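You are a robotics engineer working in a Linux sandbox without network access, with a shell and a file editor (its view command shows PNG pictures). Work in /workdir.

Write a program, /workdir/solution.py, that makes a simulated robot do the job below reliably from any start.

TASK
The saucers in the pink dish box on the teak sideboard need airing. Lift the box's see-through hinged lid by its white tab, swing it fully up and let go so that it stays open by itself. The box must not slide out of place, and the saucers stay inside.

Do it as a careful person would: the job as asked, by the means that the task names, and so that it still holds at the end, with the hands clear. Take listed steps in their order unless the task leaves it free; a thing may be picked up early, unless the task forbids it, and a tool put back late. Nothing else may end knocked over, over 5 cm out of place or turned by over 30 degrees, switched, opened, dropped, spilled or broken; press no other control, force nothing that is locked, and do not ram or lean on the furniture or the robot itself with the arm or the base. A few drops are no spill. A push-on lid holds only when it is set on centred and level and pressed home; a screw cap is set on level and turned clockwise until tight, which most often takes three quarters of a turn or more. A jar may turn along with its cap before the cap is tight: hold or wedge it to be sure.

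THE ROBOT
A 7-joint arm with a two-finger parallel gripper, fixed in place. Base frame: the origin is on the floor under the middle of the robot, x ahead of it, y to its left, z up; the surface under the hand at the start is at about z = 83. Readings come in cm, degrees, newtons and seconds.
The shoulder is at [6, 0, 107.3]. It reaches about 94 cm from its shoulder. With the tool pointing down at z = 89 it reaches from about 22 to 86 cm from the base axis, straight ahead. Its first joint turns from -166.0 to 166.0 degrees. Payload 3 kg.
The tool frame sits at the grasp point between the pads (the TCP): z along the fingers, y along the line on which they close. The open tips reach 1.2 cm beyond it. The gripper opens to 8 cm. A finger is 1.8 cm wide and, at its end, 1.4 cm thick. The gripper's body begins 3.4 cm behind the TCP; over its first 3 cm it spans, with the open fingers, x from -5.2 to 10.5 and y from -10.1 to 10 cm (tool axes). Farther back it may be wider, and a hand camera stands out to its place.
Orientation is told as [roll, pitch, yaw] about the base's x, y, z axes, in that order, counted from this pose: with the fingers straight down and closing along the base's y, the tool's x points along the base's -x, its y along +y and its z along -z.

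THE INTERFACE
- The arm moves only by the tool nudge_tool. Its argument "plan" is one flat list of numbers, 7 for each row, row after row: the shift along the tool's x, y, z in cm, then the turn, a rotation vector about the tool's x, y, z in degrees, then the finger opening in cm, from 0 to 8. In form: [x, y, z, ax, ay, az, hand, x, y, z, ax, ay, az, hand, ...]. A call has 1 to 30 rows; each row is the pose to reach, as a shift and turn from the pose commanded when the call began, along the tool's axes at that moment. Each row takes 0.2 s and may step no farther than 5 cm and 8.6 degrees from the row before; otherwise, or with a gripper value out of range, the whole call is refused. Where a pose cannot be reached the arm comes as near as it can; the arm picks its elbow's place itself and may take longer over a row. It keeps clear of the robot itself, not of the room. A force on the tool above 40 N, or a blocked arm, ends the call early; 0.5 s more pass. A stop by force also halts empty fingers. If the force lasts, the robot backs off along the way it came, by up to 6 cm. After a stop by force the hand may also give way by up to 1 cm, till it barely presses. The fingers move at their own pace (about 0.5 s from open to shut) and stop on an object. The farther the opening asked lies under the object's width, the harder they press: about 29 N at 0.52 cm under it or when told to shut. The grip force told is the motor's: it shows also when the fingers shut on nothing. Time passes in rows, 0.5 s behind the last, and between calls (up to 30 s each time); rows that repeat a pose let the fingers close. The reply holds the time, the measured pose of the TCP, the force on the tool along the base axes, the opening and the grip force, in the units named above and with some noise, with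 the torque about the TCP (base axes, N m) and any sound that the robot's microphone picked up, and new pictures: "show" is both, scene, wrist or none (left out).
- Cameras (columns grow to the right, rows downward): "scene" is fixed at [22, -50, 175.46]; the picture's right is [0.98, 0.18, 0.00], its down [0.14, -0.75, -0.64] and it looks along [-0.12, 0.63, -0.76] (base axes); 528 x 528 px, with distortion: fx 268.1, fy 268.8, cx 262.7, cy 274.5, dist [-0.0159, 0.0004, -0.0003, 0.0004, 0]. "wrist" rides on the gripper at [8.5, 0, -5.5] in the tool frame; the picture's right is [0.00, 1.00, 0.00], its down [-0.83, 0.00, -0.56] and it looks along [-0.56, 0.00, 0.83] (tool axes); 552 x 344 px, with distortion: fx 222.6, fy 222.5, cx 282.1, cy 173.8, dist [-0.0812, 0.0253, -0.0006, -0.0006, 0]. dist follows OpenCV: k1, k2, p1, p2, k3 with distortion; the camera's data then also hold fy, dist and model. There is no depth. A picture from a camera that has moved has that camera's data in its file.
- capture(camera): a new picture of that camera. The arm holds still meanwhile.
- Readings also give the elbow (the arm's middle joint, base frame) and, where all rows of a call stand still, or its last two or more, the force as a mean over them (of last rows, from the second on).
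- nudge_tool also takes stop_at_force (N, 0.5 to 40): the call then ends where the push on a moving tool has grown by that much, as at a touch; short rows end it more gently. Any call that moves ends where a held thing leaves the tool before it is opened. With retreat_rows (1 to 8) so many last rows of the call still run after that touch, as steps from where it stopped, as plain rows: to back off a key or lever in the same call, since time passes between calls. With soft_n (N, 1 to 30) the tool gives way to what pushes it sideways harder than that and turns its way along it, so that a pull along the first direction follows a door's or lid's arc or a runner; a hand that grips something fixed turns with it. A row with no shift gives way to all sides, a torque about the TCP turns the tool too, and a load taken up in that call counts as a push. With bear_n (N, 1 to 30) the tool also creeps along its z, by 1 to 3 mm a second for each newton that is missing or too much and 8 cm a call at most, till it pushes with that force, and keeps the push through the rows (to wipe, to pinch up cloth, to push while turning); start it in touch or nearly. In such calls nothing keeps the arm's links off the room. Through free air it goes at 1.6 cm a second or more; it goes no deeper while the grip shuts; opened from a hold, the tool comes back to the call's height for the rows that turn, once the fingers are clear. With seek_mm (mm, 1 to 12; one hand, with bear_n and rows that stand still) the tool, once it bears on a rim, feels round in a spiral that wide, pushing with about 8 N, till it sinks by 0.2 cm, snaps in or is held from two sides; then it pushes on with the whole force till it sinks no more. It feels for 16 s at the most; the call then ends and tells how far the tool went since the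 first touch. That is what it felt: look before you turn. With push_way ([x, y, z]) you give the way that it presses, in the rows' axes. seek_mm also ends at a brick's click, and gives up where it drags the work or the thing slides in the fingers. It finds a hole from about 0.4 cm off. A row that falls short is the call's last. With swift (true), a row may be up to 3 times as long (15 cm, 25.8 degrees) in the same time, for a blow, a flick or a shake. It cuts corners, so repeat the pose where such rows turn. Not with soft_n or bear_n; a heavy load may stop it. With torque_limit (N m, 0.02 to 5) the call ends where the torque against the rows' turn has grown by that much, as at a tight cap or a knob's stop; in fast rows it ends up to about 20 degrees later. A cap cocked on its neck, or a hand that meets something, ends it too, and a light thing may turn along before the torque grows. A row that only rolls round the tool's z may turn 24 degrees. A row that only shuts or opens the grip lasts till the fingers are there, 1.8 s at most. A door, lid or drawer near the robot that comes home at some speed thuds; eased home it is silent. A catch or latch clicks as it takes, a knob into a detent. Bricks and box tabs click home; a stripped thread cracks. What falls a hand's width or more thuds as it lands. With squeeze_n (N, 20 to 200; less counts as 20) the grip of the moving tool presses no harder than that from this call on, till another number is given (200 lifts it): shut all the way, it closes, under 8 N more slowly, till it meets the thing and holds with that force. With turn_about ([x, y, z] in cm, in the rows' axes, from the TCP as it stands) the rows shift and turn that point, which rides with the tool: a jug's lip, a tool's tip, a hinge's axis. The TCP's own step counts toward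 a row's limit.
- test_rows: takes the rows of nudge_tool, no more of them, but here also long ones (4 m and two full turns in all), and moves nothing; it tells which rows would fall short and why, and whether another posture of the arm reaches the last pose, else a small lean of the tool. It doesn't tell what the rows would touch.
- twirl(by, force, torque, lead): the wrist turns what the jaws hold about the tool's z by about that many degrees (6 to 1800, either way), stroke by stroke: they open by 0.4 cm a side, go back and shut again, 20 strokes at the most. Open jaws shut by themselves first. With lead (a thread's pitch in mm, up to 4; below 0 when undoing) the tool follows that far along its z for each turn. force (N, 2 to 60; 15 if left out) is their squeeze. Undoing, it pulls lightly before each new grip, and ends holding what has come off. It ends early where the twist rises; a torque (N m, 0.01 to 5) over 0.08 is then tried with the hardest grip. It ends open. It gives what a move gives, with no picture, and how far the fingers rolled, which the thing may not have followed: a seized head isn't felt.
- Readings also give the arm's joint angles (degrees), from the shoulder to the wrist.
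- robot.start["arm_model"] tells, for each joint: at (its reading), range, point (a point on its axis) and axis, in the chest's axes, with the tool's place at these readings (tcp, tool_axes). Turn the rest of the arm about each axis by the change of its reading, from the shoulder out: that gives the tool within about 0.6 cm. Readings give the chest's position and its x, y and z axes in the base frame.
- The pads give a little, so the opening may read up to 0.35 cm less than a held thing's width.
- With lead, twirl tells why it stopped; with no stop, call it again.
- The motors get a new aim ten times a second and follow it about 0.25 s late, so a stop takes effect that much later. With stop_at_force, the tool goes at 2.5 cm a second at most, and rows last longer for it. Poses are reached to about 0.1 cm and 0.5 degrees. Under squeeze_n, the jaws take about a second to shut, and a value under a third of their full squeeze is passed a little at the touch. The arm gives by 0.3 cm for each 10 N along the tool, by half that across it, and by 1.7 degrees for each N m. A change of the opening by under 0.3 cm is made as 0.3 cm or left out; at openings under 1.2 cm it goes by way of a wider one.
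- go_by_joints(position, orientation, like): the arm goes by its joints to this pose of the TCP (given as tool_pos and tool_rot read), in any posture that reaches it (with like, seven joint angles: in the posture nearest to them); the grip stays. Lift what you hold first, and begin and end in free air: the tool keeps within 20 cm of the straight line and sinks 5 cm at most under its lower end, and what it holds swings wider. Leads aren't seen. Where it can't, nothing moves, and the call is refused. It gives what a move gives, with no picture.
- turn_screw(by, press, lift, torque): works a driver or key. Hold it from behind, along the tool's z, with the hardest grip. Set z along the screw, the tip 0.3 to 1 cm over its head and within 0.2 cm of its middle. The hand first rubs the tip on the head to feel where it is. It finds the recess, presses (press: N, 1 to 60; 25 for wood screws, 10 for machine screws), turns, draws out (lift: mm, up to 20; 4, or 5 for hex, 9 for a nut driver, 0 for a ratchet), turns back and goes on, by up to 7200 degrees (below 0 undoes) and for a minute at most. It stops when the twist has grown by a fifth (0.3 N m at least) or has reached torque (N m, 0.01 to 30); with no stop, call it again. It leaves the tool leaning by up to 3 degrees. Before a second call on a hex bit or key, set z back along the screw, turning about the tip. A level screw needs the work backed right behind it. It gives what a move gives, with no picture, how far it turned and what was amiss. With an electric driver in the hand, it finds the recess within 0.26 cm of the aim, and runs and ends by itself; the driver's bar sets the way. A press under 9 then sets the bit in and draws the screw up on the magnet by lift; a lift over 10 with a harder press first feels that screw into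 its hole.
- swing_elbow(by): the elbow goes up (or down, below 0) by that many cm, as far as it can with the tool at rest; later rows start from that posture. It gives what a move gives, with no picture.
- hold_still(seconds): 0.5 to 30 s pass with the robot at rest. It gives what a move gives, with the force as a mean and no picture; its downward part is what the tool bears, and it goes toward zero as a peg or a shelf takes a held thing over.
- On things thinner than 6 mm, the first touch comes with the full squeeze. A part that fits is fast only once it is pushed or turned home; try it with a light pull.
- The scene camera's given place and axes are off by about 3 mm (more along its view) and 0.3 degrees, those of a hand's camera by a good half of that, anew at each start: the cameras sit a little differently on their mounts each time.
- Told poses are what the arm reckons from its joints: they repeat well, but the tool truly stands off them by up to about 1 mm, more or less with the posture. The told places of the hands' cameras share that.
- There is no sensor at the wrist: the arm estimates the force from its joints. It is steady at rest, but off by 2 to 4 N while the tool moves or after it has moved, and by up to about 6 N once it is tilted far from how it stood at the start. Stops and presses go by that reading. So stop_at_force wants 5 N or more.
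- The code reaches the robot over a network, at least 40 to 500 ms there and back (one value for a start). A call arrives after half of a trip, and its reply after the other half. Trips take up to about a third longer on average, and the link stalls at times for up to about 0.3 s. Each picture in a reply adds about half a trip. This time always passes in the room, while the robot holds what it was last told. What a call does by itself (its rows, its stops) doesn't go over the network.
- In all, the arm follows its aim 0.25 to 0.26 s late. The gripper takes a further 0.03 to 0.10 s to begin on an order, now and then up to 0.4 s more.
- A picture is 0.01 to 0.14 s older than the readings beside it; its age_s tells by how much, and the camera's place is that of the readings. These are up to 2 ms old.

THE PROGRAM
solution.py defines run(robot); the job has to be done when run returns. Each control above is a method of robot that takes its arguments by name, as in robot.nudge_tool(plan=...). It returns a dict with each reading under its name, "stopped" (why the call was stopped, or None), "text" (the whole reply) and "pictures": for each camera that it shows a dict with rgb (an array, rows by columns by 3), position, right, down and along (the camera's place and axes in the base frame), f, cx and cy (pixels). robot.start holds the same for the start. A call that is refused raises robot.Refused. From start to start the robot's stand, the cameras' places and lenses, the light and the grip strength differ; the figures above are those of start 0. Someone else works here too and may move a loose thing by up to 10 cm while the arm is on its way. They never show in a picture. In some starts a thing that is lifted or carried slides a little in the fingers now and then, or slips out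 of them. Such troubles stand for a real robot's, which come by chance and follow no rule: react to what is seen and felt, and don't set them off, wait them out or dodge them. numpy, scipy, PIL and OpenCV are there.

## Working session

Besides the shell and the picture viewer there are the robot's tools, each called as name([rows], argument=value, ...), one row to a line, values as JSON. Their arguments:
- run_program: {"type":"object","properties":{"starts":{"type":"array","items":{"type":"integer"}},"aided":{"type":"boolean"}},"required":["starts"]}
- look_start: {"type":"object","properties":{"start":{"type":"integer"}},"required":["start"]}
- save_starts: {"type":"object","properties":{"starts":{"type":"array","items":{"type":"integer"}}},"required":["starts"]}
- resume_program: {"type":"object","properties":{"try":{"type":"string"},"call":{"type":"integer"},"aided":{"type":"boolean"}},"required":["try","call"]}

Start 0 reads:
t: 0.0
tool_pos: [45.3, 17.34, 133.04]
tool_rot: [-0.1, 0.0, 0.0]
ft_force: [0.0, 0.0, 0.0]
torque: [0.0, 0.0, 0.0]
gripper_width: 7.99
finger_force: 0.0
joint angles: [17.5, -19.2, 4.9, 100.5, 1.6, 98.6, 22.3]
elbow: [3.29, -0.1, 139.81]
chest position: [0.01, 0.01, 107.3]
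chest axes: [[1.0, -0.0002, 0.0], [0.0002, 1.0, 0.0], [0.0, 0.0, 1.0]]
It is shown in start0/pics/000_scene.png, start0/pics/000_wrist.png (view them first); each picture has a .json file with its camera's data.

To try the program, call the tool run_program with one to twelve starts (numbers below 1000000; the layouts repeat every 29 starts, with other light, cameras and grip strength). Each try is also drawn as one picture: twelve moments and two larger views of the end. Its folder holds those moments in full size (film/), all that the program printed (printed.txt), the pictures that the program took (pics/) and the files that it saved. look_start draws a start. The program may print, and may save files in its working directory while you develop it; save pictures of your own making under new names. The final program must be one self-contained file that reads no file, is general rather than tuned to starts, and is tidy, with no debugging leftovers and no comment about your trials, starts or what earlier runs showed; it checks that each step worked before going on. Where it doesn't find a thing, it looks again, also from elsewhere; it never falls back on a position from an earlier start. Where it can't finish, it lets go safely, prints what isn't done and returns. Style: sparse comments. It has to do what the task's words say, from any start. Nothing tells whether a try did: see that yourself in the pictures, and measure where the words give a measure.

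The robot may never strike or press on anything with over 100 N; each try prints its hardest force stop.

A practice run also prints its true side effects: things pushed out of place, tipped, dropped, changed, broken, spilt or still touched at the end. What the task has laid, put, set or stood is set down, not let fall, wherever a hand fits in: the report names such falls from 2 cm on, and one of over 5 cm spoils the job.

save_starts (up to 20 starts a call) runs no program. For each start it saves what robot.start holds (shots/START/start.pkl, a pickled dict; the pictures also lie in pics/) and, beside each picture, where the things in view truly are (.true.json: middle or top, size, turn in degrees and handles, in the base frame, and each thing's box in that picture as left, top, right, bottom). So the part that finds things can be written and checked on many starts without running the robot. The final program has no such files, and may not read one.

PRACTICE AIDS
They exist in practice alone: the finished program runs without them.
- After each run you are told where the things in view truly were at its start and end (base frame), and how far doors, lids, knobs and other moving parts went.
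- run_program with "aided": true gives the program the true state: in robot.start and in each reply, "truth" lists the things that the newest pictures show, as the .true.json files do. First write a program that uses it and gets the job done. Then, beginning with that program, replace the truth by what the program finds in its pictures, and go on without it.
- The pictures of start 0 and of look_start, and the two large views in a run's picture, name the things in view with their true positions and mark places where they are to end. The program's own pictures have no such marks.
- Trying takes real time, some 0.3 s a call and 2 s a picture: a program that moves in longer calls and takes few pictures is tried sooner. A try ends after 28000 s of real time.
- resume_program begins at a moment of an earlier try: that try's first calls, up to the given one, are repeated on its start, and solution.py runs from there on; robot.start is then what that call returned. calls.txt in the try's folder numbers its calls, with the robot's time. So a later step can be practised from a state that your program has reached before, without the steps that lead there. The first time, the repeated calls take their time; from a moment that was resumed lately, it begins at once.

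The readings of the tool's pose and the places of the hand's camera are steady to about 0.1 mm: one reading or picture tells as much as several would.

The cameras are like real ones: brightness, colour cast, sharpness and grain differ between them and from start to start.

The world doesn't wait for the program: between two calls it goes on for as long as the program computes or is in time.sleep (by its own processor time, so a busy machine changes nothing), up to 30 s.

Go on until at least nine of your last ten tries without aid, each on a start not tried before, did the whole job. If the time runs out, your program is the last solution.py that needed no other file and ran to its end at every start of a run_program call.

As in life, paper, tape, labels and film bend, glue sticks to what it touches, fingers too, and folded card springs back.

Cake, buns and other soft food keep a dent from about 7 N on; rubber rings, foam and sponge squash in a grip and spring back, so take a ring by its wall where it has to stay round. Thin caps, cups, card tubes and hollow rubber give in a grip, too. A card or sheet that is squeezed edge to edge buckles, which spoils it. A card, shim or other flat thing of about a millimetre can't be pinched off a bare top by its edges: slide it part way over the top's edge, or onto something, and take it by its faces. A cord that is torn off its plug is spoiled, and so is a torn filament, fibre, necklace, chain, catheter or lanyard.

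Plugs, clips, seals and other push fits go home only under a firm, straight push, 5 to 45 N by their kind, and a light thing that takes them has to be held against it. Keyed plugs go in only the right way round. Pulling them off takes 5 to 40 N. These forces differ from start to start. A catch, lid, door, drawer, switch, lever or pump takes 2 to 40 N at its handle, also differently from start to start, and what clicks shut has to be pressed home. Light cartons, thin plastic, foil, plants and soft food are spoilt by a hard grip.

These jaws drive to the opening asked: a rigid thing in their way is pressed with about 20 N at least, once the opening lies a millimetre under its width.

```bash
cd /workdir; ls -laR . | head -50; cat start0/pics/*.json; nproc; python3 -c "import cv2,scipy,numpy;print(cv2.__version__,scipy.__version__,numpy.__version__)"
```

```text
.:
total 16
drwxr-xr-x  4 agent agent 4096 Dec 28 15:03 .
drwxr-xr-x 22 root  root  4096 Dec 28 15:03 ..
drwxr-xr-x  2 agent agent 4096 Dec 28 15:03 pics
drwxr-xr-x  3 agent agent 4096 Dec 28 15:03 start0

./pics:
total 8
drwxr-xr-x 2 agent agent 4096 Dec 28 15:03 .
drwxr-xr-x 4 agent agent 4096 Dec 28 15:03 ..

./start0:
total 12
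drwxr-xr-x 3 agent agent 4096 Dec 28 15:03 .
drwxr-xr-x 4 agent agent 4096 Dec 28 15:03 ..
drwxr-xr-x 2 agent agent 4096 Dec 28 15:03 pics

./start0/pics:
total 716
drwxr-xr-x 2 agent agent   4096 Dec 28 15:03 .
drwxr-xr-x 3 agent agent   4096 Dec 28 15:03 ..
-rw-r--r-- 1 agent agent    271 Jan  1  1970 000_scene.json
-rw-r--r-- 1 agent agent 458721 Jan  1  1970 000_scene.png
-rw-r--r-- 1 agent agent    274 Jan  1  1970 000_wrist.json
-rw-r--r-- 1 agent agent 254485 Jan  1  1970 000_wrist.png
{"position": [22.0, -50.0, 175.46], "right": [0.9834, 0.1816, 0.0], "down": [0.1389, -0.7521, -0.6442], "along": [-0.117, 0.6335, -0.7648], "f": 268.1, "cx": 262.7, "cy": 274.5, "fy": 268.8, "dist": [-0.0159, 0.0004, -0.0003, 0.0004, 0], "model": "radial", "age_s": 0.11}{"position": [36.81, 17.51, 138.57], "right": [0.0001, 1.0, -0.0008], "down": [0.8269, 0.0004, 0.5623], "along": [0.5623, -0.0007, -0.8269], "f": 222.6, "cx": 282.1, "cy": 173.8, "fy": 222.5, "dist": [-0.0812, 0.0253, -0.0006, -0.0006, 0], "model": "radial", "age_s": 0.105}2
4.12.0 1.16.1 2.3.5
```

View /workdir/start0/pics/000_scene.png

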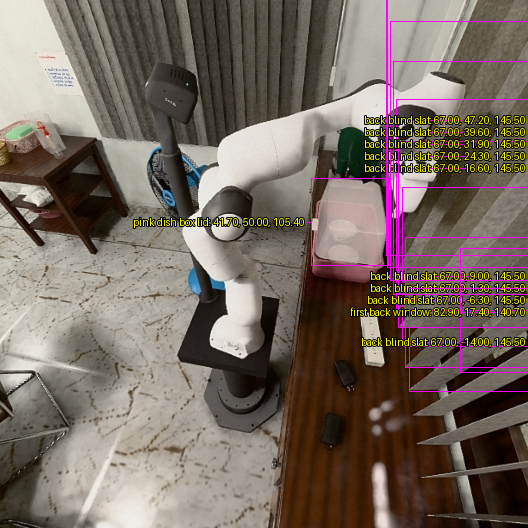

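View /workdir/start0/pics/000_wrist.png

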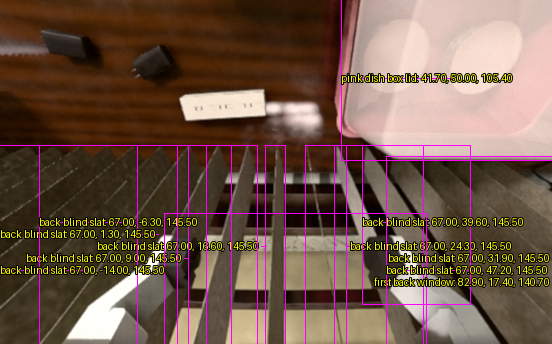

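save_starts(starts=[0,1,2,3,4,5,6,7,8,9,10,11,12,13,14,15,16,17,18,19])

```text
shots/0: start.pkl, pics/000_scene.true.json, pics/000_wrist.true.json
shots/1: start.pkl, pics/000_scene.true.json, pics/000_wrist.true.json
shots/2: start.pkl, pics/000_scene.true.json, pics/000_wrist.true.json
shots/3: start.pkl, pics/000_scene.true.json, pics/000_wrist.true.json
shots/4: start.pkl, pics/000_scene.true.json, pics/000_wrist.true.json
shots/5: start.pkl, pics/000_scene.true.json, pics/000_wrist.true.json
shots/6: start.pkl, pics/000_scene.true.json, pics/000_wrist.true.json
shots/7: start.pkl, pics/000_scene.true.json, pics/000_wrist.true.json
shots/8: start.pkl, pics/000_scene.true.json, pics/000_wrist.true.json
shots/9: start.pkl, pics/000_scene.true.json, pics/000_wrist.true.json
shots/10: start.pkl, pics/000_scene.true.json, pics/000_wrist.true.json
shots/11: start.pkl, pics/000_scene.true.json, pics/000_wrist.true.json
shots/12: start.pkl, pics/000_scene.true.json, pics/000_wrist.true.json
shots/13: start.pkl, pics/000_scene.true.json, pics/000_wrist.true.json
shots/14: start.pkl, pics/000_scene.true.json, pics/000_wrist.true.json
shots/15: start.pkl, pics/000_scene.true.json, pics/000_wrist.true.json
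shots/16: start.pkl, pics/000_scene.true.json, pics/000_wrist.true.json
shots/17: start.pkl, pics/000_scene.true.json, pics/000_wrist.true.json
shots/18: start.pkl, pics/000_scene.true.json, pics/000_wrist.true.json
shots/19: start.pkl, pics/000_scene.true.json, pics/000_wrist.true.json
```

look_start(start=1)

```text
t: 0.0
tool_pos: [52.15, 17.43, 136.16]
tool_rot: [0.0, 0.0, 0.0]
ft_force: [0.0, 0.0, 0.0]
torque: [0.0, 0.0, 0.0]
gripper_width: 7.99
finger_force: 0.1
joint angles: [17.0, -5.3, 3.4, 81.2, 0.3, 104.1, 20.5]
elbow: [10.9, 2.0, 139.51]
chest position: [-0.02, -0.0, 107.3]
chest axes: [[1.0, -0.0002, 0.0], [0.0002, 1.0, 0.0], [0.0, 0.0, 1.0]]
pictures: runs/002_start1/pics/000_scene.png, runs/002_start1/pics/000_wrist.png
```

save_starts(starts=[20,21,22,23,24,25,26,27,28,29,30,31,32,33,34,35,36,37,38,39])

```text
shots/20: start.pkl, pics/000_scene.true.json, pics/000_wrist.true.json
shots/21: start.pkl, pics/000_scene.true.json, pics/000_wrist.true.json
shots/22: start.pkl, pics/000_scene.true.json, pics/000_wrist.true.json
shots/23: start.pkl, pics/000_scene.true.json, pics/000_wrist.true.json
shots/24: start.pkl, pics/000_scene.true.json, pics/000_wrist.true.json
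shots/25: start.pkl, pics/000_scene.true.json, pics/000_wrist.true.json
shots/26: start.pkl, pics/000_scene.true.json, pics/000_wrist.true.json
shots/27: start.pkl, pics/000_scene.true.json, pics/000_wrist.true.json
shots/28: start.pkl, pics/000_scene.true.json, pics/000_wrist.true.json
shots/29: start.pkl, pics/000_scene.true.json, pics/000_wrist.true.json
shots/30: start.pkl, pics/000_scene.true.json, pics/000_wrist.true.json
shots/31: start.pkl, pics/000_scene.true.json, pics/000_wrist.true.json
shots/32: start.pkl, pics/000_scene.true.json, pics/000_wrist.true.json
shots/33: start.pkl, pics/000_scene.true.json, pics/000_wrist.true.json
shots/34: start.pkl, pics/000_scene.true.json, pics/000_wrist.true.json
shots/35: start.pkl, pics/000_scene.true.json, pics/000_wrist.true.json
shots/36: start.pkl, pics/000_scene.true.json, pics/000_wrist.true.json
shots/37: start.pkl, pics/000_scene.true.json, pics/000_wrist.true.json
shots/38: start.pkl, pics/000_scene.true.json, pics/000_wrist.true.json
shots/39: start.pkl, pics/000_scene.true.json, pics/000_wrist.true.json
```

```bash
cd /workdir; ls shots/0 shots/0/pics; cat shots/0/pics/000_scene.true.json; echo; cat shots/0/pics/000_wrist.true.json; python3 -c "
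import pickle
d=pickle.load(open('shots/0/start.pkl','rb'))
for k,v in d.items():
    if k!='pictures': print(k,v)
    else:
        for c,p in v.items(): print(c,{a:(b if a!='rgb' else b.shape) for a,b in p.items()})
"
```

```text
shots/0:
pics
start.pkl

shots/0/pics:
000_scene.json
000_scene.png
000_scene.true.json
000_wrist.json
000_wrist.png
000_wrist.true.json
{"time_s": 0.0, "things": [{"name": "pink dish box lid", "centre": [41.7, 50.0, 105.4], "handles": [[27.0, 50.0, 96.4]], "moves": "turns", "axis": [0.0, 1.0, 0.0], "pivot": [55.7, 50.0, 95.8], "now": -0.0, "shut_open": [0.0, 60.0], "box": [311, 178, 388, 265]}, {"name": "back blind slat", "centre": [67.0, 16.6, 145.5], "moves": "turns", "axis": [0.0, 0.0, 1.0], "pivot": [67.0, 16.6, 0.0], "now": 0.0, "shut_open": [-2.0, 70.0], "box": [396, 99, 542, 310]}, {"name": "back blind slat", "centre": [67.0, 24.3, 145.5], "moves": "turns", "axis": [0.0, 0.0, 1.0], "pivot": [67.0, 24.3, 0.0], "now": 0.0, "shut_open": [-2.0, 70.0], "box": [393, 61, 542, 294]}, {"name": "back blind slat", "centre": [67.0, 9.0, 145.5], "moves": "turns", "axis": [0.0, 0.0, 1.0], "pivot": [67.0, 9.0, 0.0], "now": 0.0, "shut_open": [-2.0, 70.0], "box": [398, 141, 541, 327]}, {"name": "back blind slat", "centre": [67.0, 31.9, 145.5], "moves": "turns", "axis": [0.0, 0.0, 1.0], "pivot": [67.0, 31.9, 0.0], "now": 0.0, "shut_open": [-2.0, 70.0], "box": [390, 21, 542, 280]}, {"name": "back blind slat", "centre": [67.0, 1.3, 145.5], "moves": "turns", "axis": [0.0, 0.0, 1.0], "pivot": [67.0, 1.3, 0.0], "now": 0.0, "shut_open": [-2.0, 70.0], "box": [402, 187, 541, 346]}, {"name": "back blind slat", "centre": [67.0, 39.6, 145.5], "moves": "turns", "axis": [0.0, 0.0, 1.0], "pivot": [67.0, 39.6, 0.0], "now": 0.0, "shut_open": [-2.0, 70.0], "box": [387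, -4, 542, 267]}, {"name": "back blind slat", "centre": [67.0, -6.3, 145.5], "moves": "turns", "axis": [0.0, 0.0, 1.0], "pivot": [67.0, -6.3, 0.0], "now": 0.0, "shut_open": [-2.0, 70.0], "box": [405, 237, 542, 367]}, {"name": "first back window", "centre": [82.9, 17.4, 140.7], "handles": [[78.0, -9.8, 124.0]], "moves": "turns", "axis": [0.0, 0.0, 1.0], "pivot": [84.8, 47.6, 0.0], "now": 0.0, "shut_open": [0.0, 60.0], "box": [460, 248, 542, 372]}, {"name": "back blind slat", "centre": [67.0, 47.2, 145.5], "moves": "turns", "axis": [0.0, 0.0, 1.0], "pivot": [67.0, 47.2, 0.0], "now": 0.0, "shut_open": [-2.0, 70.0], "box": [386, -4, 535, 255]}, {"name": "back blind slat", "centre": [67.0, -14.0, 145.5], "moves": "turns", "axis": [0.0, 0.0, 1.0], "pivot": [67.0, -14.0, 0.0], "now": 0.0, "shut_open": [-2.0, 70.0], "box": [409, 288, 542, 391]}]}
{"time_s": 0.0, "things": [{"name": "pink dish box lid", "centre": [41.7, 50.0, 105.4], "handles": [[27.0, 50.0, 96.4]], "moves": "turns", "axis": [0.0, 1.0, 0.0], "pivot": [55.7, 50.0, 95.8], "now": -0.0, "shut_open": [0.0, 60.0], "box": [341, -8, 571, 160]}, {"name": "back blind slat", "centre": [67.0, 16.6, 145.5], "moves": "turns", "axis": [0.0, 0.0, 1.0], "pivot": [67.0, 16.6, 0.0], "now": 0.0, "shut_open": [-2.0, 70.0], "box": [265, 145, 285, 349]}, {"name": "back blind slat", "centre": [67.0, 24.3, 145.5], "moves": "turns", "axis": [0.0, 0.0, 1.0], "pivot": [67.0, 24.3, 0.0], "now": 0.0, "shut_open": [-2.0, 70.0], "box": [305, 145, 346, 349]}, {"name": "back blind slat", "centre": [67.0, 9.0, 145.5], "moves": "turns", "axis": [0.0, 0.0, 1.0], "pivot": [67.0, 9.0, 0.0], "now": 0.0, "shut_open": [-2.0, 70.0], "box": [188, 145, 257, 349]}, {"name": "back blind slat", "centre": [67.0, 31.9, 145.5], "moves": "turns", "axis": [0.0, 0.0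, 1.0], "pivot": [67.0, 31.9, 0.0], "now": 0.0, "shut_open": [-2.0, 70.0], "box": [334, 145, 423, 349]}, {"name": "back blind slat", "centre": [67.0, 1.3, 145.5], "moves": "turns", "axis": [0.0, 0.0, 1.0], "pivot": [67.0, 1.3, 0.0], "now": 0.0, "shut_open": [-2.0, 70.0], "box": [137, 145, 231, 349]}, {"name": "back blind slat", "centre": [67.0, 39.6, 145.5], "moves": "turns", "axis": [0.0, 0.0, 1.0], "pivot": [67.0, 39.6, 0.0], "now": 0.0, "shut_open": [-2.0, 70.0], "box": [362, 145, 470, 304]}, {"name": "back blind slat", "centre": [67.0, -6.3, 145.5], "moves": "turns", "axis": [0.0, 0.0, 1.0], "pivot": [67.0, -6.3, 0.0], "now": 0.0, "shut_open": [-2.0, 70.0], "box": [39, 145, 206, 347]}, {"name": "first back window", "centre": [82.9, 17.4, 140.7], "handles": [[78.0, -9.8, 124.0]], "moves": "turns", "axis": [0.0, 0.0, 1.0], "pivot": [84.8, 47.6, 0.0], "now": 0.0, "shut_open": [0.0, 60.0], "box": [164, 213, 426, 348]}, {"name": "back blind slat", "centre": [67.0, 47.2, 145.5], "moves": "turns", "axis": [0.0, 0.0, 1.0], "pivot": [67.0, 47.2, 0.0], "now": 0.0, "shut_open": [-2.0, 70.0], "box": [386, 156, 570, 349]}, {"name": "back blind slat", "centre": [67.0, -14.0, 145.5], "moves": "turns", "axis": [0.0, 0.0, 1.0], "pivot": [67.0, -14.0, 0.0], "now": 0.0, "shut_open": [-2.0, 70.0], "box": [-7, 145, 177, 348]}]}stopped None
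text t: 0.0
tool_pos: [45.3, 17.34, 133.04]
tool_rot: [-0.1, 0.0, 0.0]
ft_force: [0.0, 0.0, 0.0]
torque: [0.0, 0.0, 0.0]
gripper_width: 7.99
finger_force: 0.0
joint angles: [17.5, -19.2, 4.9, 100.5, 1.6, 98.6, 22.3]
elbow: [3.29, -0.1, 139.81]
chest position: [0.01, 0.01, 107.3]
chest axes: [[1.0, -0.0002, 0.0], [0.0002, 1.0, 0.0], [0.0, 0.0, 1.0]]
t 0.0
tool_pos [45.3, 17.34, 133.04]
tool_rot [-0.1, 0.0, 0.0]
ft_force [0.0, 0.0, 0.0]
torque [0.0, 0.0, 0.0]
gripper_width 7.99
finger_force 0.0
joint angles [17.5, -19.2, 4.9, 100.5, 1.6, 98.6, 22.3]
elbow [3.29, -0.1, 139.81]
chest position [0.01, 0.01, 107.3]
chest axes [[1.0, -0.0002, 0.0], [0.0002, 1.0, 0.0], [0.0, 0.0, 1.0]]
scene {'position': array([ 22.  , -50.  , 175.46]), 'right': array([0.9834, 0.1816, 0.    ]), 'down': array([ 0.1389, -0.7521, -0.6442]), 'along': array([-0.117 ,  0.6335, -0.7648]), 'f': 268.1, 'cx': 262.7, 'cy': 274.5, 'fy': 268.8, 'dist': array([-0.0159,  0.0004, -0.0003,  0.0004,  0.    ]), 'model': 'radial', 'age_s': 0.11, 'rgb': (528, 528, 3)}
wrist {'position': array([ 36.81,  17.51, 138.57]), 'right': array([ 1.e-04,  1.e+00, -8.e-04]), 'down': array([8.269e-01, 4.000e-04, 5.623e-01]), 'along': array([ 5.623e-01, -7.000e-04, -8.269e-01]), 'f': 222.6, 'cx': 282.1, 'cy': 173.8, 'fy': 222.5, 'dist': array([-0.0812,  0.0253, -0.0006, -0.0006,  0.    ]), 'model': 'radial', 'age_s': 0.105, 'rgb': (344, 552, 3)}
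arm_model {'at': [17.49, -19.21, 4.85, 100.54, 1.55, 98.64, 22.28], 'range': [[-164.0, 164.0], [-99.0, 99.0], [-164.0, 164.0], [6.0, 174.0], [-164.0, 164.0], [-33.0, 179.0], [-209.0, 119.0]], 'point': [[6.0, 0.0, 0.0], [6.0, 0.0, 0.0], [-3.92, -3.12, 29.84], [3.28, -0.13, 32.55], [37.17, 14.04, 46.44], [37.17, 14.04, 46.44], [45.31, 17.36, 35.74]], 'axis': [[0.0, 0.0, 1.0], [-0.3006, 0.9538, 0.0], [-0.3138, -0.0989, 0.9443], [-0.3756, 0.9263, -0.0278], [0.9147, 0.3754, 0.1495], [-0.3795, 0.9252, -0.0011], [-0.0003, -0.0013, -1.0]], 'slides': [False, False, False, False, False, False, False], 'tcp': [45.31, 17.35, 25.74], 'tool_axes': [[-1.0, -0.0005, 0.0003], [-0.0005, 1.0, -0.0013], [-0.0003, -0.0013, -1.0]]}
```

View /workdir/runs/002_start1/pics/000_scene.png

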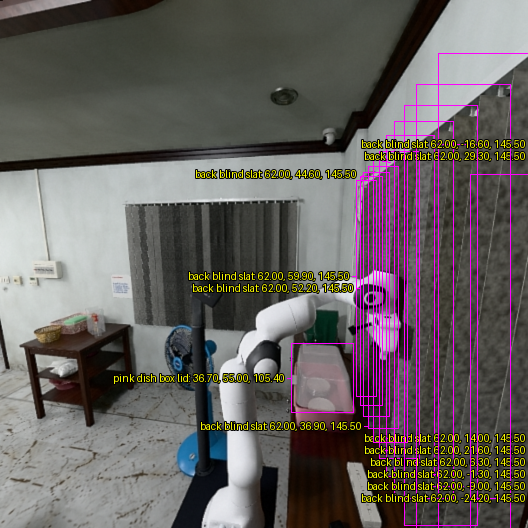

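```bash
cd /workdir; cat > tab.py <<'E'
import pickle,json,numpy as np,sys
for s in range(40):
    d=pickle.load(open(f'shots/{s}/start.pkl','rb'))
    L=None;seen=[];names=set()
    for c in('scene','wrist'):
        for t in json.load(open(f'shots/{s}/pics/000_{c}.true.json'))['things']:
            names.add(t['name'])
            if 'dish box' in t['name']: L=t;seen.append(c[0])
    p=d['pictures']['scene']
    print(s,d['tool_pos'],d['tool_rot'],d['chest position'][2],'cam',p['position'],np.round(p['along'],2),p['f'],p['rgb'].shape[:2],seen,L and (L['centre'],L['handles'],L['axis'],L['pivot'],L['now'],L['shut_open']))
    if s<3:print(names)
E
python3 tab.py
python3 -c "
from PIL import Image
import pickle
for k in range(2):
  im=Image.new('RGB',(400*5,400*3))
  for i in range(15):
    s=k*15+i
    d=pickle.load(open(f'shots/{s}/start.pkl','rb'))
    im.paste(Image.fromarray(d['pictures']['scene']['rgb']).resize((400,400)),(i%5*400,i//5*400))
  im.save(f'pics/sc{k}.png')
im=Image.new('RGB',(400*5,250*6))
for s in range(30):
    d=pickle.load(open(f'shots/{s}/start.pkl','rb'))
    im.paste(Image.fromarray(d['pictures']['wrist']['rgb']).resize((400,250)),(s%5*400,s//5*250))
im.save('pics/wr.png')
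"
```

```text
0 [45.3, 17.34, 133.04] [-0.1, 0.0, 0.0] 107.3 cam [ 22.   -50.   175.46] [-0.12  0.63 -0.76] 268.1 (528, 528) ['s', 'w'] ([41.7, 50.0, 105.4], [[27.0, 50.0, 96.4]], [0.0, 1.0, 0.0], [55.7, 50.0, 95.8], -0.0, [0.0, 60.0])
{'back blind slat', 'first back window', 'pink dish box lid'}
1 [52.15, 17.43, 136.16] [0.0, 0.0, 0.0] 107.3 cam [ 22.   -65.   175.46] [-0.14  0.98 -0.15] 228.3 (528, 528) ['s', 'w'] ([36.7, 55.0, 105.4], [[22.0, 55.0, 96.4]], [0.0, 1.0, 0.0], [50.7, 55.0, 95.8], -0.0, [0.0, 60.0])
{'back blind slat', 'first back window', 'pink dish box lid'}
2 [25.71, 42.86, 138.33] [0.0, 0.0, 0.0] 107.29 cam [ 40.    65.   175.47] [-0.04 -0.46 -0.89] 245.5 (528, 528) ['s', 'w'] ([36.7, 50.0, 105.4], [[22.0, 50.0, 96.4]], [0.0, 1.0, 0.0], [50.7, 50.0, 95.8], -0.0, [0.0, 60.0])
{'back blind slat', 'pink dish box lid'}
3 [21.61, 34.36, 139.03] [-0.1, -0.2, -0.2] 107.28 cam [ 40.   -50.   175.47] [ 0.13  0.88 -0.45] 219.1 (528, 528) ['s', 'w'] ([41.7, 50.0, 105.4], [[27.0, 50.0, 96.4]], [0.0, 1.0, 0.0], [55.7, 50.0, 95.8], -0.0, [0.0, 60.0])
4 [26.23, 48.36, 132.56] [-0.1, 0.0, 0.0] 107.3 cam [ 40.   -65.   175.47] [-0.35  0.89 -0.31] 262.8 (528, 528) ['s', 'w'] ([36.7, 55.0, 105.4], [[22.0, 55.0, 96.4]], [0.0, 1.0, 0.0], [50.7, 55.0, 95.8], -0.0, [0.0, 60.0])
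5 [-3.37, 48.39, 130.47] [0.0, 0.0, 0.0] 107.3 cam [ 40.   -50.   175.46] [-0.09  0.86 -0.5 ] 262.5 (528, 528) ['s', 'w'] ([36.7, 50.0, 105.4], [[22.0, 50.0, 96.4]], [0.0, 1.0, 0.0], [50.7, 50.0, 95.8], -0.0, [0.0, 60.0])
6 [28.92, 27.55, 133.72] [0.0, 0.0, -0.1] 107.3 cam [  5.07 -64.9  175.41] [ 0.51  0.74 -0.43] 288.2 (528, 528) ['s', 'w'] ([41.7, 50.0, 105.4], [[27.0, 50.0, 96.4]], [0.0, 1.0, 0.0], [55.7, 50.0, 95.8], -0.0, [0.0, 60.0])
7 [41.44, 23.51, 139.18] [0.0, 0.0, 0.0] 107.3 cam [ 22.   -65.   175.46] [-0.06  0.72 -0.69] 257.7 (528, 528) ['s', 'w'] ([36.7, 55.0, 105.4], [[22.0, 55.0, 96.4]], [0.0, 1.0, 0.0], [50.7, 55.0, 95.8], -0.0, [0.0, 60.0])
8 [14.23, 36.98, 140.06] [0.0, 0.1, -0.1] 107.3 cam [ 40.    65.   175.46] [-0.1  -0.46 -0.88] 218.8 (528, 528) ['s', 'w'] ([36.7, 50.0, 105.4], [[22.0, 50.0, 96.4]], [0.0, 1.0, 0.0], [50.7, 50.0, 95.8], -0.0, [0.0, 60.0])
9 [26.89, 40.38, 138.35] [0.1, -0.1, 0.0] 107.28 cam [ 22.   -65.   175.47] [ 0.38  0.67 -0.64] 227.7 (528, 528) ['s', 'w'] ([41.7, 50.0, 105.4], [[27.0, 50.0, 96.4]], [0.0, 1.0, 0.0], [55.7, 50.0, 95.8], -0.0, [0.0, 60.0])
10 [-6.88, 55.57, 135.08] [-0.1, -0.1, 0.0] 107.32 cam [ 40.   -50.   175.47] [ 0.02  0.95 -0.31] 252.6 (528, 528) ['s', 'w'] ([36.7, 55.0, 105.4], [[22.0, 55.0, 96.4]], [0.0, 1.0, 0.0], [50.7, 55.0, 95.8], -0.0, [0.0, 60.0])
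11 [20.97, 43.26, 132.52] [0.0, 0.0, 0.0] 107.31 cam [ 40.   -50.   175.46] [-0.06  0.92 -0.39] 224.0 (528, 528) ['s', 'w'] ([36.7, 50.0, 105.4], [[22.0, 50.0, 96.4]], [0.0, 1.0, 0.0], [50.7, 50.0, 95.8], -0.0, [0.0, 60.0])
12 [16.18, 37.75, 141.89] [0.1, 0.0, 0.0] 107.32 cam [ 40.   -65.   175.46] [ 0.22  0.75 -0.62] 284.7 (528, 528) ['s', 'w'] ([41.7, 50.0, 105.4], [[27.0, 50.0, 96.4]], [0.0, 1.0, 0.0], [55.7, 50.0, 95.8], -0.0, [0.0, 60.0])
13 [5.91, 52.89, 132.55] [0.0, 0.0, 0.0] 107.3 cam [ 40.   -50.   175.47] [ 0.18  0.75 -0.64] 252.0 (528, 528) ['s', 'w'] ([36.7, 55.0, 105.4], [[22.0, 55.0, 96.4]], [0.0, 1.0, 0.0], [50.7, 55.0, 95.8], -0.0, [0.0, 60.0])
14 [25.3, 36.03, 139.89] [0.0, 0.0, 0.0] 107.31 cam [ 40.    50.   175.47] [-0.36 -0.11 -0.93] 283.1 (528, 528) ['s', 'w'] ([36.7, 50.0, 105.4], [[22.0, 50.0, 96.4]], [0.0, 1.0, 0.0], [50.7, 50.0, 95.8], -0.0, [0.0, 60.0])
15 [30.76, 37.48, 139.56] [0.0, 0.0, 0.0] 107.3 cam [  5.    65.   159.47] [ 0.62 -0.32 -0.71] 230.4 (528, 528) ['s', 'w'] ([36.7, 55.0, 105.4], [[22.0, 55.0, 96.4]], [0.0, 1.0, 0.0], [50.7, 55.0, 95.8], -0.0, [0.0, 60.0])
16 [15.34, 46.0, 138.24] [0.1, -0.1, 0.0] 107.28 cam [ 40.    65.   175.46] [-0.44 -0.36 -0.83] 216.4 (528, 528) ['s', 'w'] ([36.7, 50.0, 105.4], [[22.0, 50.0, 96.4]], [0.0, 1.0, 0.0], [50.7, 50.0, 95.8], -0.0, [0.0, 60.0])
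17 [31.07, 37.05, 134.81] [0.0, 0.0, 0.0] 107.28 cam [ 40.   -50.   175.46] [-0.11  0.94 -0.32] 245.6 (528, 528) ['s', 'w'] ([36.7, 55.0, 105.4], [[22.0, 55.0, 96.4]], [0.0, 1.0, 0.0], [50.7, 55.0, 95.8], -0.0, [0.0, 60.0])
18 [26.1, 28.71, 136.74] [0.0, 0.0, -0.1] 107.3 cam [  5.   -65.   175.47] [ 0.64  0.71 -0.3 ] 244.8 (528, 528) ['s', 'w'] ([36.7, 50.0, 105.4], [[22.0, 50.0, 96.4]], [0.0, 1.0, 0.0], [50.7, 50.0, 95.8], -0.0, [0.0, 60.0])
19 [41.27, 25.47, 132.63] [0.1, 0.0, 0.0] 107.3 cam [  5.    65.   175.47] [ 0.41 -0.27 -0.87] 239.6 (528, 528) ['s', 'w'] ([36.7, 55.0, 105.4], [[22.0, 55.0, 96.4]], [0.0, 1.0, 0.0], [50.7, 55.0, 95.8], -0.0, [0.0, 60.0])
20 [-8.52, 32.5, 130.46] [0.0, 0.0, 0.0] 107.31 cam [ 40.    50.   175.47] [-0.47  0.12 -0.87] 195.7 (528, 528) ['s', 'w'] ([36.7, 50.0, 105.4], [[22.0, 50.0, 96.4]], [0.0, 1.0, 0.0], [50.7, 50.0, 95.8], -0.0, [0.0, 60.0])
21 [24.58, 33.52, 142.16] [0.0, 0.0, -0.1] 107.3 cam [ 40.    65.   175.47] [-0.45 -0.37 -0.81] 263.0 (528, 528) ['s', 'w'] ([36.7, 55.0, 105.4], [[22.0, 55.0, 96.4]], [0.0, 1.0, 0.0], [50.7, 55.0, 95.8], -0.0, [0.0, 60.0])
22 [35.12, 29.71, 142.57] [0.1, -0.1, -0.1] 107.29 cam [ 22.    50.   175.47] [ 0.07 -0.25 -0.97] 233.2 (528, 528) ['s', 'w'] ([36.7, 50.0, 105.4], [[22.0, 50.0, 96.4]], [0.0, 1.0, 0.0], [50.7, 50.0, 95.8], -0.0, [0.0, 60.0])
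23 [17.07, 47.71, 135.47] [0.0, 0.0, 0.0] 107.3 cam [ 40.   -50.   175.46] [-0.41  0.53 -0.74] 231.1 (528, 528) ['s', 'w'] ([36.7, 55.0, 105.4], [[22.0, 55.0, 96.4]], [0.0, 1.0, 0.0], [50.7, 55.0, 95.8], -0.0, [0.0, 60.0])
24 [30.47, 32.94, 137.78] [0.0, 0.0, 0.0] 107.31 cam [  5.    65.   175.46] [ 0.2  -0.4  -0.89] 225.7 (528, 528) ['s', 'w'] ([36.7, 50.0, 105.4], [[22.0, 50.0, 96.4]], [0.0, 1.0, 0.0], [50.7, 50.0, 95.8], -0.0, [0.0, 60.0])
25 [-4.95, 55.78, 130.53] [0.0, 0.1, -0.1] 107.28 cam [ 40.   -50.   175.47] [ 0.11  0.9  -0.41] 242.5 (528, 528) ['s', 'w'] ([36.7, 55.0, 105.4], [[22.0, 55.0, 96.4]], [0.0, 1.0, 0.0], [50.7, 55.0, 95.8], -0.0, [0.0, 60.0])
26 [5.03, 45.4, 140.35] [0.0, -0.1, -0.1] 107.31 cam [ 40.   -65.   175.47] [-0.23  0.81 -0.54] 223.7 (528, 528) ['s', 'w'] ([36.7, 50.0, 105.4], [[22.0, 50.0, 96.4]], [0.0, 1.0, 0.0], [50.7, 50.0, 95.8], -0.0, [0.0, 60.0])
27 [6.83, 32.83, 142.02] [0.1, -0.1, 0.1] 107.31 cam [ 40.   -50.   175.46] [-0.39  0.67 -0.63] 265.5 (528, 528) ['s', 'w'] ([36.7, 50.0, 105.4], [[22.0, 50.0, 96.4]], [0.0, 1.0, 0.0], [50.7, 50.0, 95.8], -0.0, [0.0, 60.0])
28 [20.27, 35.89, 135.91] [0.0, 0.2, 0.0] 107.32 cam [ 40.   -65.   175.46] [-0.    0.77 -0.64] 254.9 (528, 528) ['s', 'w'] ([36.7, 50.0, 105.4], [[22.0, 50.0, 96.4]], [0.0, 1.0, 0.0], [50.7, 50.0, 95.8], -0.0, [0.0, 60.0])
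29 [34.38, 18.4, 142.15] [0.0, 0.0, 0.0] 107.3 cam [  5.   -50.   175.47] [ 0.29  0.74 -0.61] 256.5 (528, 528) ['s', 'w'] ([41.7, 50.0, 105.4], [[27.0, 50.0, 96.4]], [0.0, 1.0, 0.0], [55.7, 50.0, 95.8], -0.0, [0.0, 60.0])
30 [18.61, 35.97, 142.09] [0.2, -0.1, 0.0] 107.3 cam [ 40.    50.   175.47] [-0.4  -0.14 -0.9 ] 284.9 (528, 528) ['s', 'w'] ([36.7, 55.0, 105.4], [[22.0, 55.0, 96.4]], [0.0, 1.0, 0.0], [50.7, 55.0, 95.8], -0.0, [0.0, 60.0])
31 [28.44, 29.62, 141.0] [0.2, -0.1, 0.0] 107.3 cam [  5.    65.   175.47] [ 0.31 -0.46 -0.83] 285.3 (528, 528) ['s', 'w'] ([36.7, 50.0, 105.4], [[22.0, 50.0, 96.4]], [0.0, 1.0, 0.0], [50.7, 50.0, 95.8], -0.0, [0.0, 60.0])
32 [17.58, 34.77, 142.41] [0.0, 0.0, 0.0] 107.3 cam [ 40.   -50.   175.47] [-0.14  0.72 -0.68] 230.2 (528, 528) ['s', 'w'] ([41.7, 50.0, 105.4], [[27.0, 50.0, 96.4]], [0.0, 1.0, 0.0], [55.7, 50.0, 95.8], -0.0, [0.0, 60.0])
33 [16.14, 45.75, 137.17] [0.0, 0.0, 0.0] 107.3 cam [ 40.    65.   175.46] [-0.1  -0.34 -0.93] 243.5 (528, 528) ['s', 'w'] ([36.7, 55.0, 105.4], [[22.0, 55.0, 96.4]], [0.0, 1.0, 0.0], [50.7, 55.0, 95.8], -0.0, [0.0, 60.0])
34 [-3.85, 48.35, 130.45] [-0.1, 0.0, -0.1] 107.29 cam [ 40.   -50.   175.47] [-0.28  0.84 -0.46] 248.5 (528, 528) ['s', 'w'] ([36.7, 50.0, 105.4], [[22.0, 50.0, 96.4]], [0.0, 1.0, 0.0], [50.7, 50.0, 95.8], -0.0, [0.0, 60.0])
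35 [31.21, 38.4, 139.12] [-0.1, -0.1, -0.1] 107.31 cam [ 40.   -65.   175.46] [-0.4   0.55 -0.73] 215.6 (528, 528) ['s', 'w'] ([41.7, 50.0, 105.4], [[27.0, 50.0, 96.4]], [0.0, 1.0, 0.0], [55.7, 50.0, 95.8], -0.0, [0.0, 60.0])
36 [43.98, 20.48, 138.99] [0.0, -0.1, 0.0] 107.26 cam [ 22.   -50.   175.46] [ 0.09  0.69 -0.72] 232.2 (528, 528) ['s', 'w'] ([36.7, 55.0, 105.4], [[22.0, 55.0, 96.4]], [0.0, 1.0, 0.0], [50.7, 55.0, 95.8], -0.0, [0.0, 60.0])
37 [-8.14, 38.46, 133.37] [0.0, 0.0, -0.1] 107.3 cam [ 40.    65.   175.47] [-0.33 -0.46 -0.82] 242.2 (528, 528) ['s', 'w'] ([36.7, 50.0, 105.4], [[22.0, 50.0, 96.4]], [0.0, 1.0, 0.0], [50.7, 50.0, 95.8], -0.0, [0.0, 60.0])
38 [3.01, 50.7, 134.08] [0.1, 0.0, 0.0] 107.28 cam [ 40.   -65.   175.46] [ 0.09  0.93 -0.35] 279.2 (528, 528) ['s', 'w'] ([41.7, 50.0, 105.4], [[27.0, 50.0, 96.4]], [0.0, 1.0, 0.0], [55.7, 50.0, 95.8], -0.0, [0.0, 60.0])
39 [42.17, 15.5, 142.87] [0.0, 0.0, 0.0] 107.29 cam [ 22.   -65.   175.47] [ 0.28  0.95 -0.1 ] 226.9 (528, 528) ['s', 'w'] ([36.7, 55.0, 105.4], [[22.0, 55.0, 96.4]], [0.0, 1.0, 0.0], [50.7, 55.0, 95.8], -0.0, [0.0, 60.0])
```

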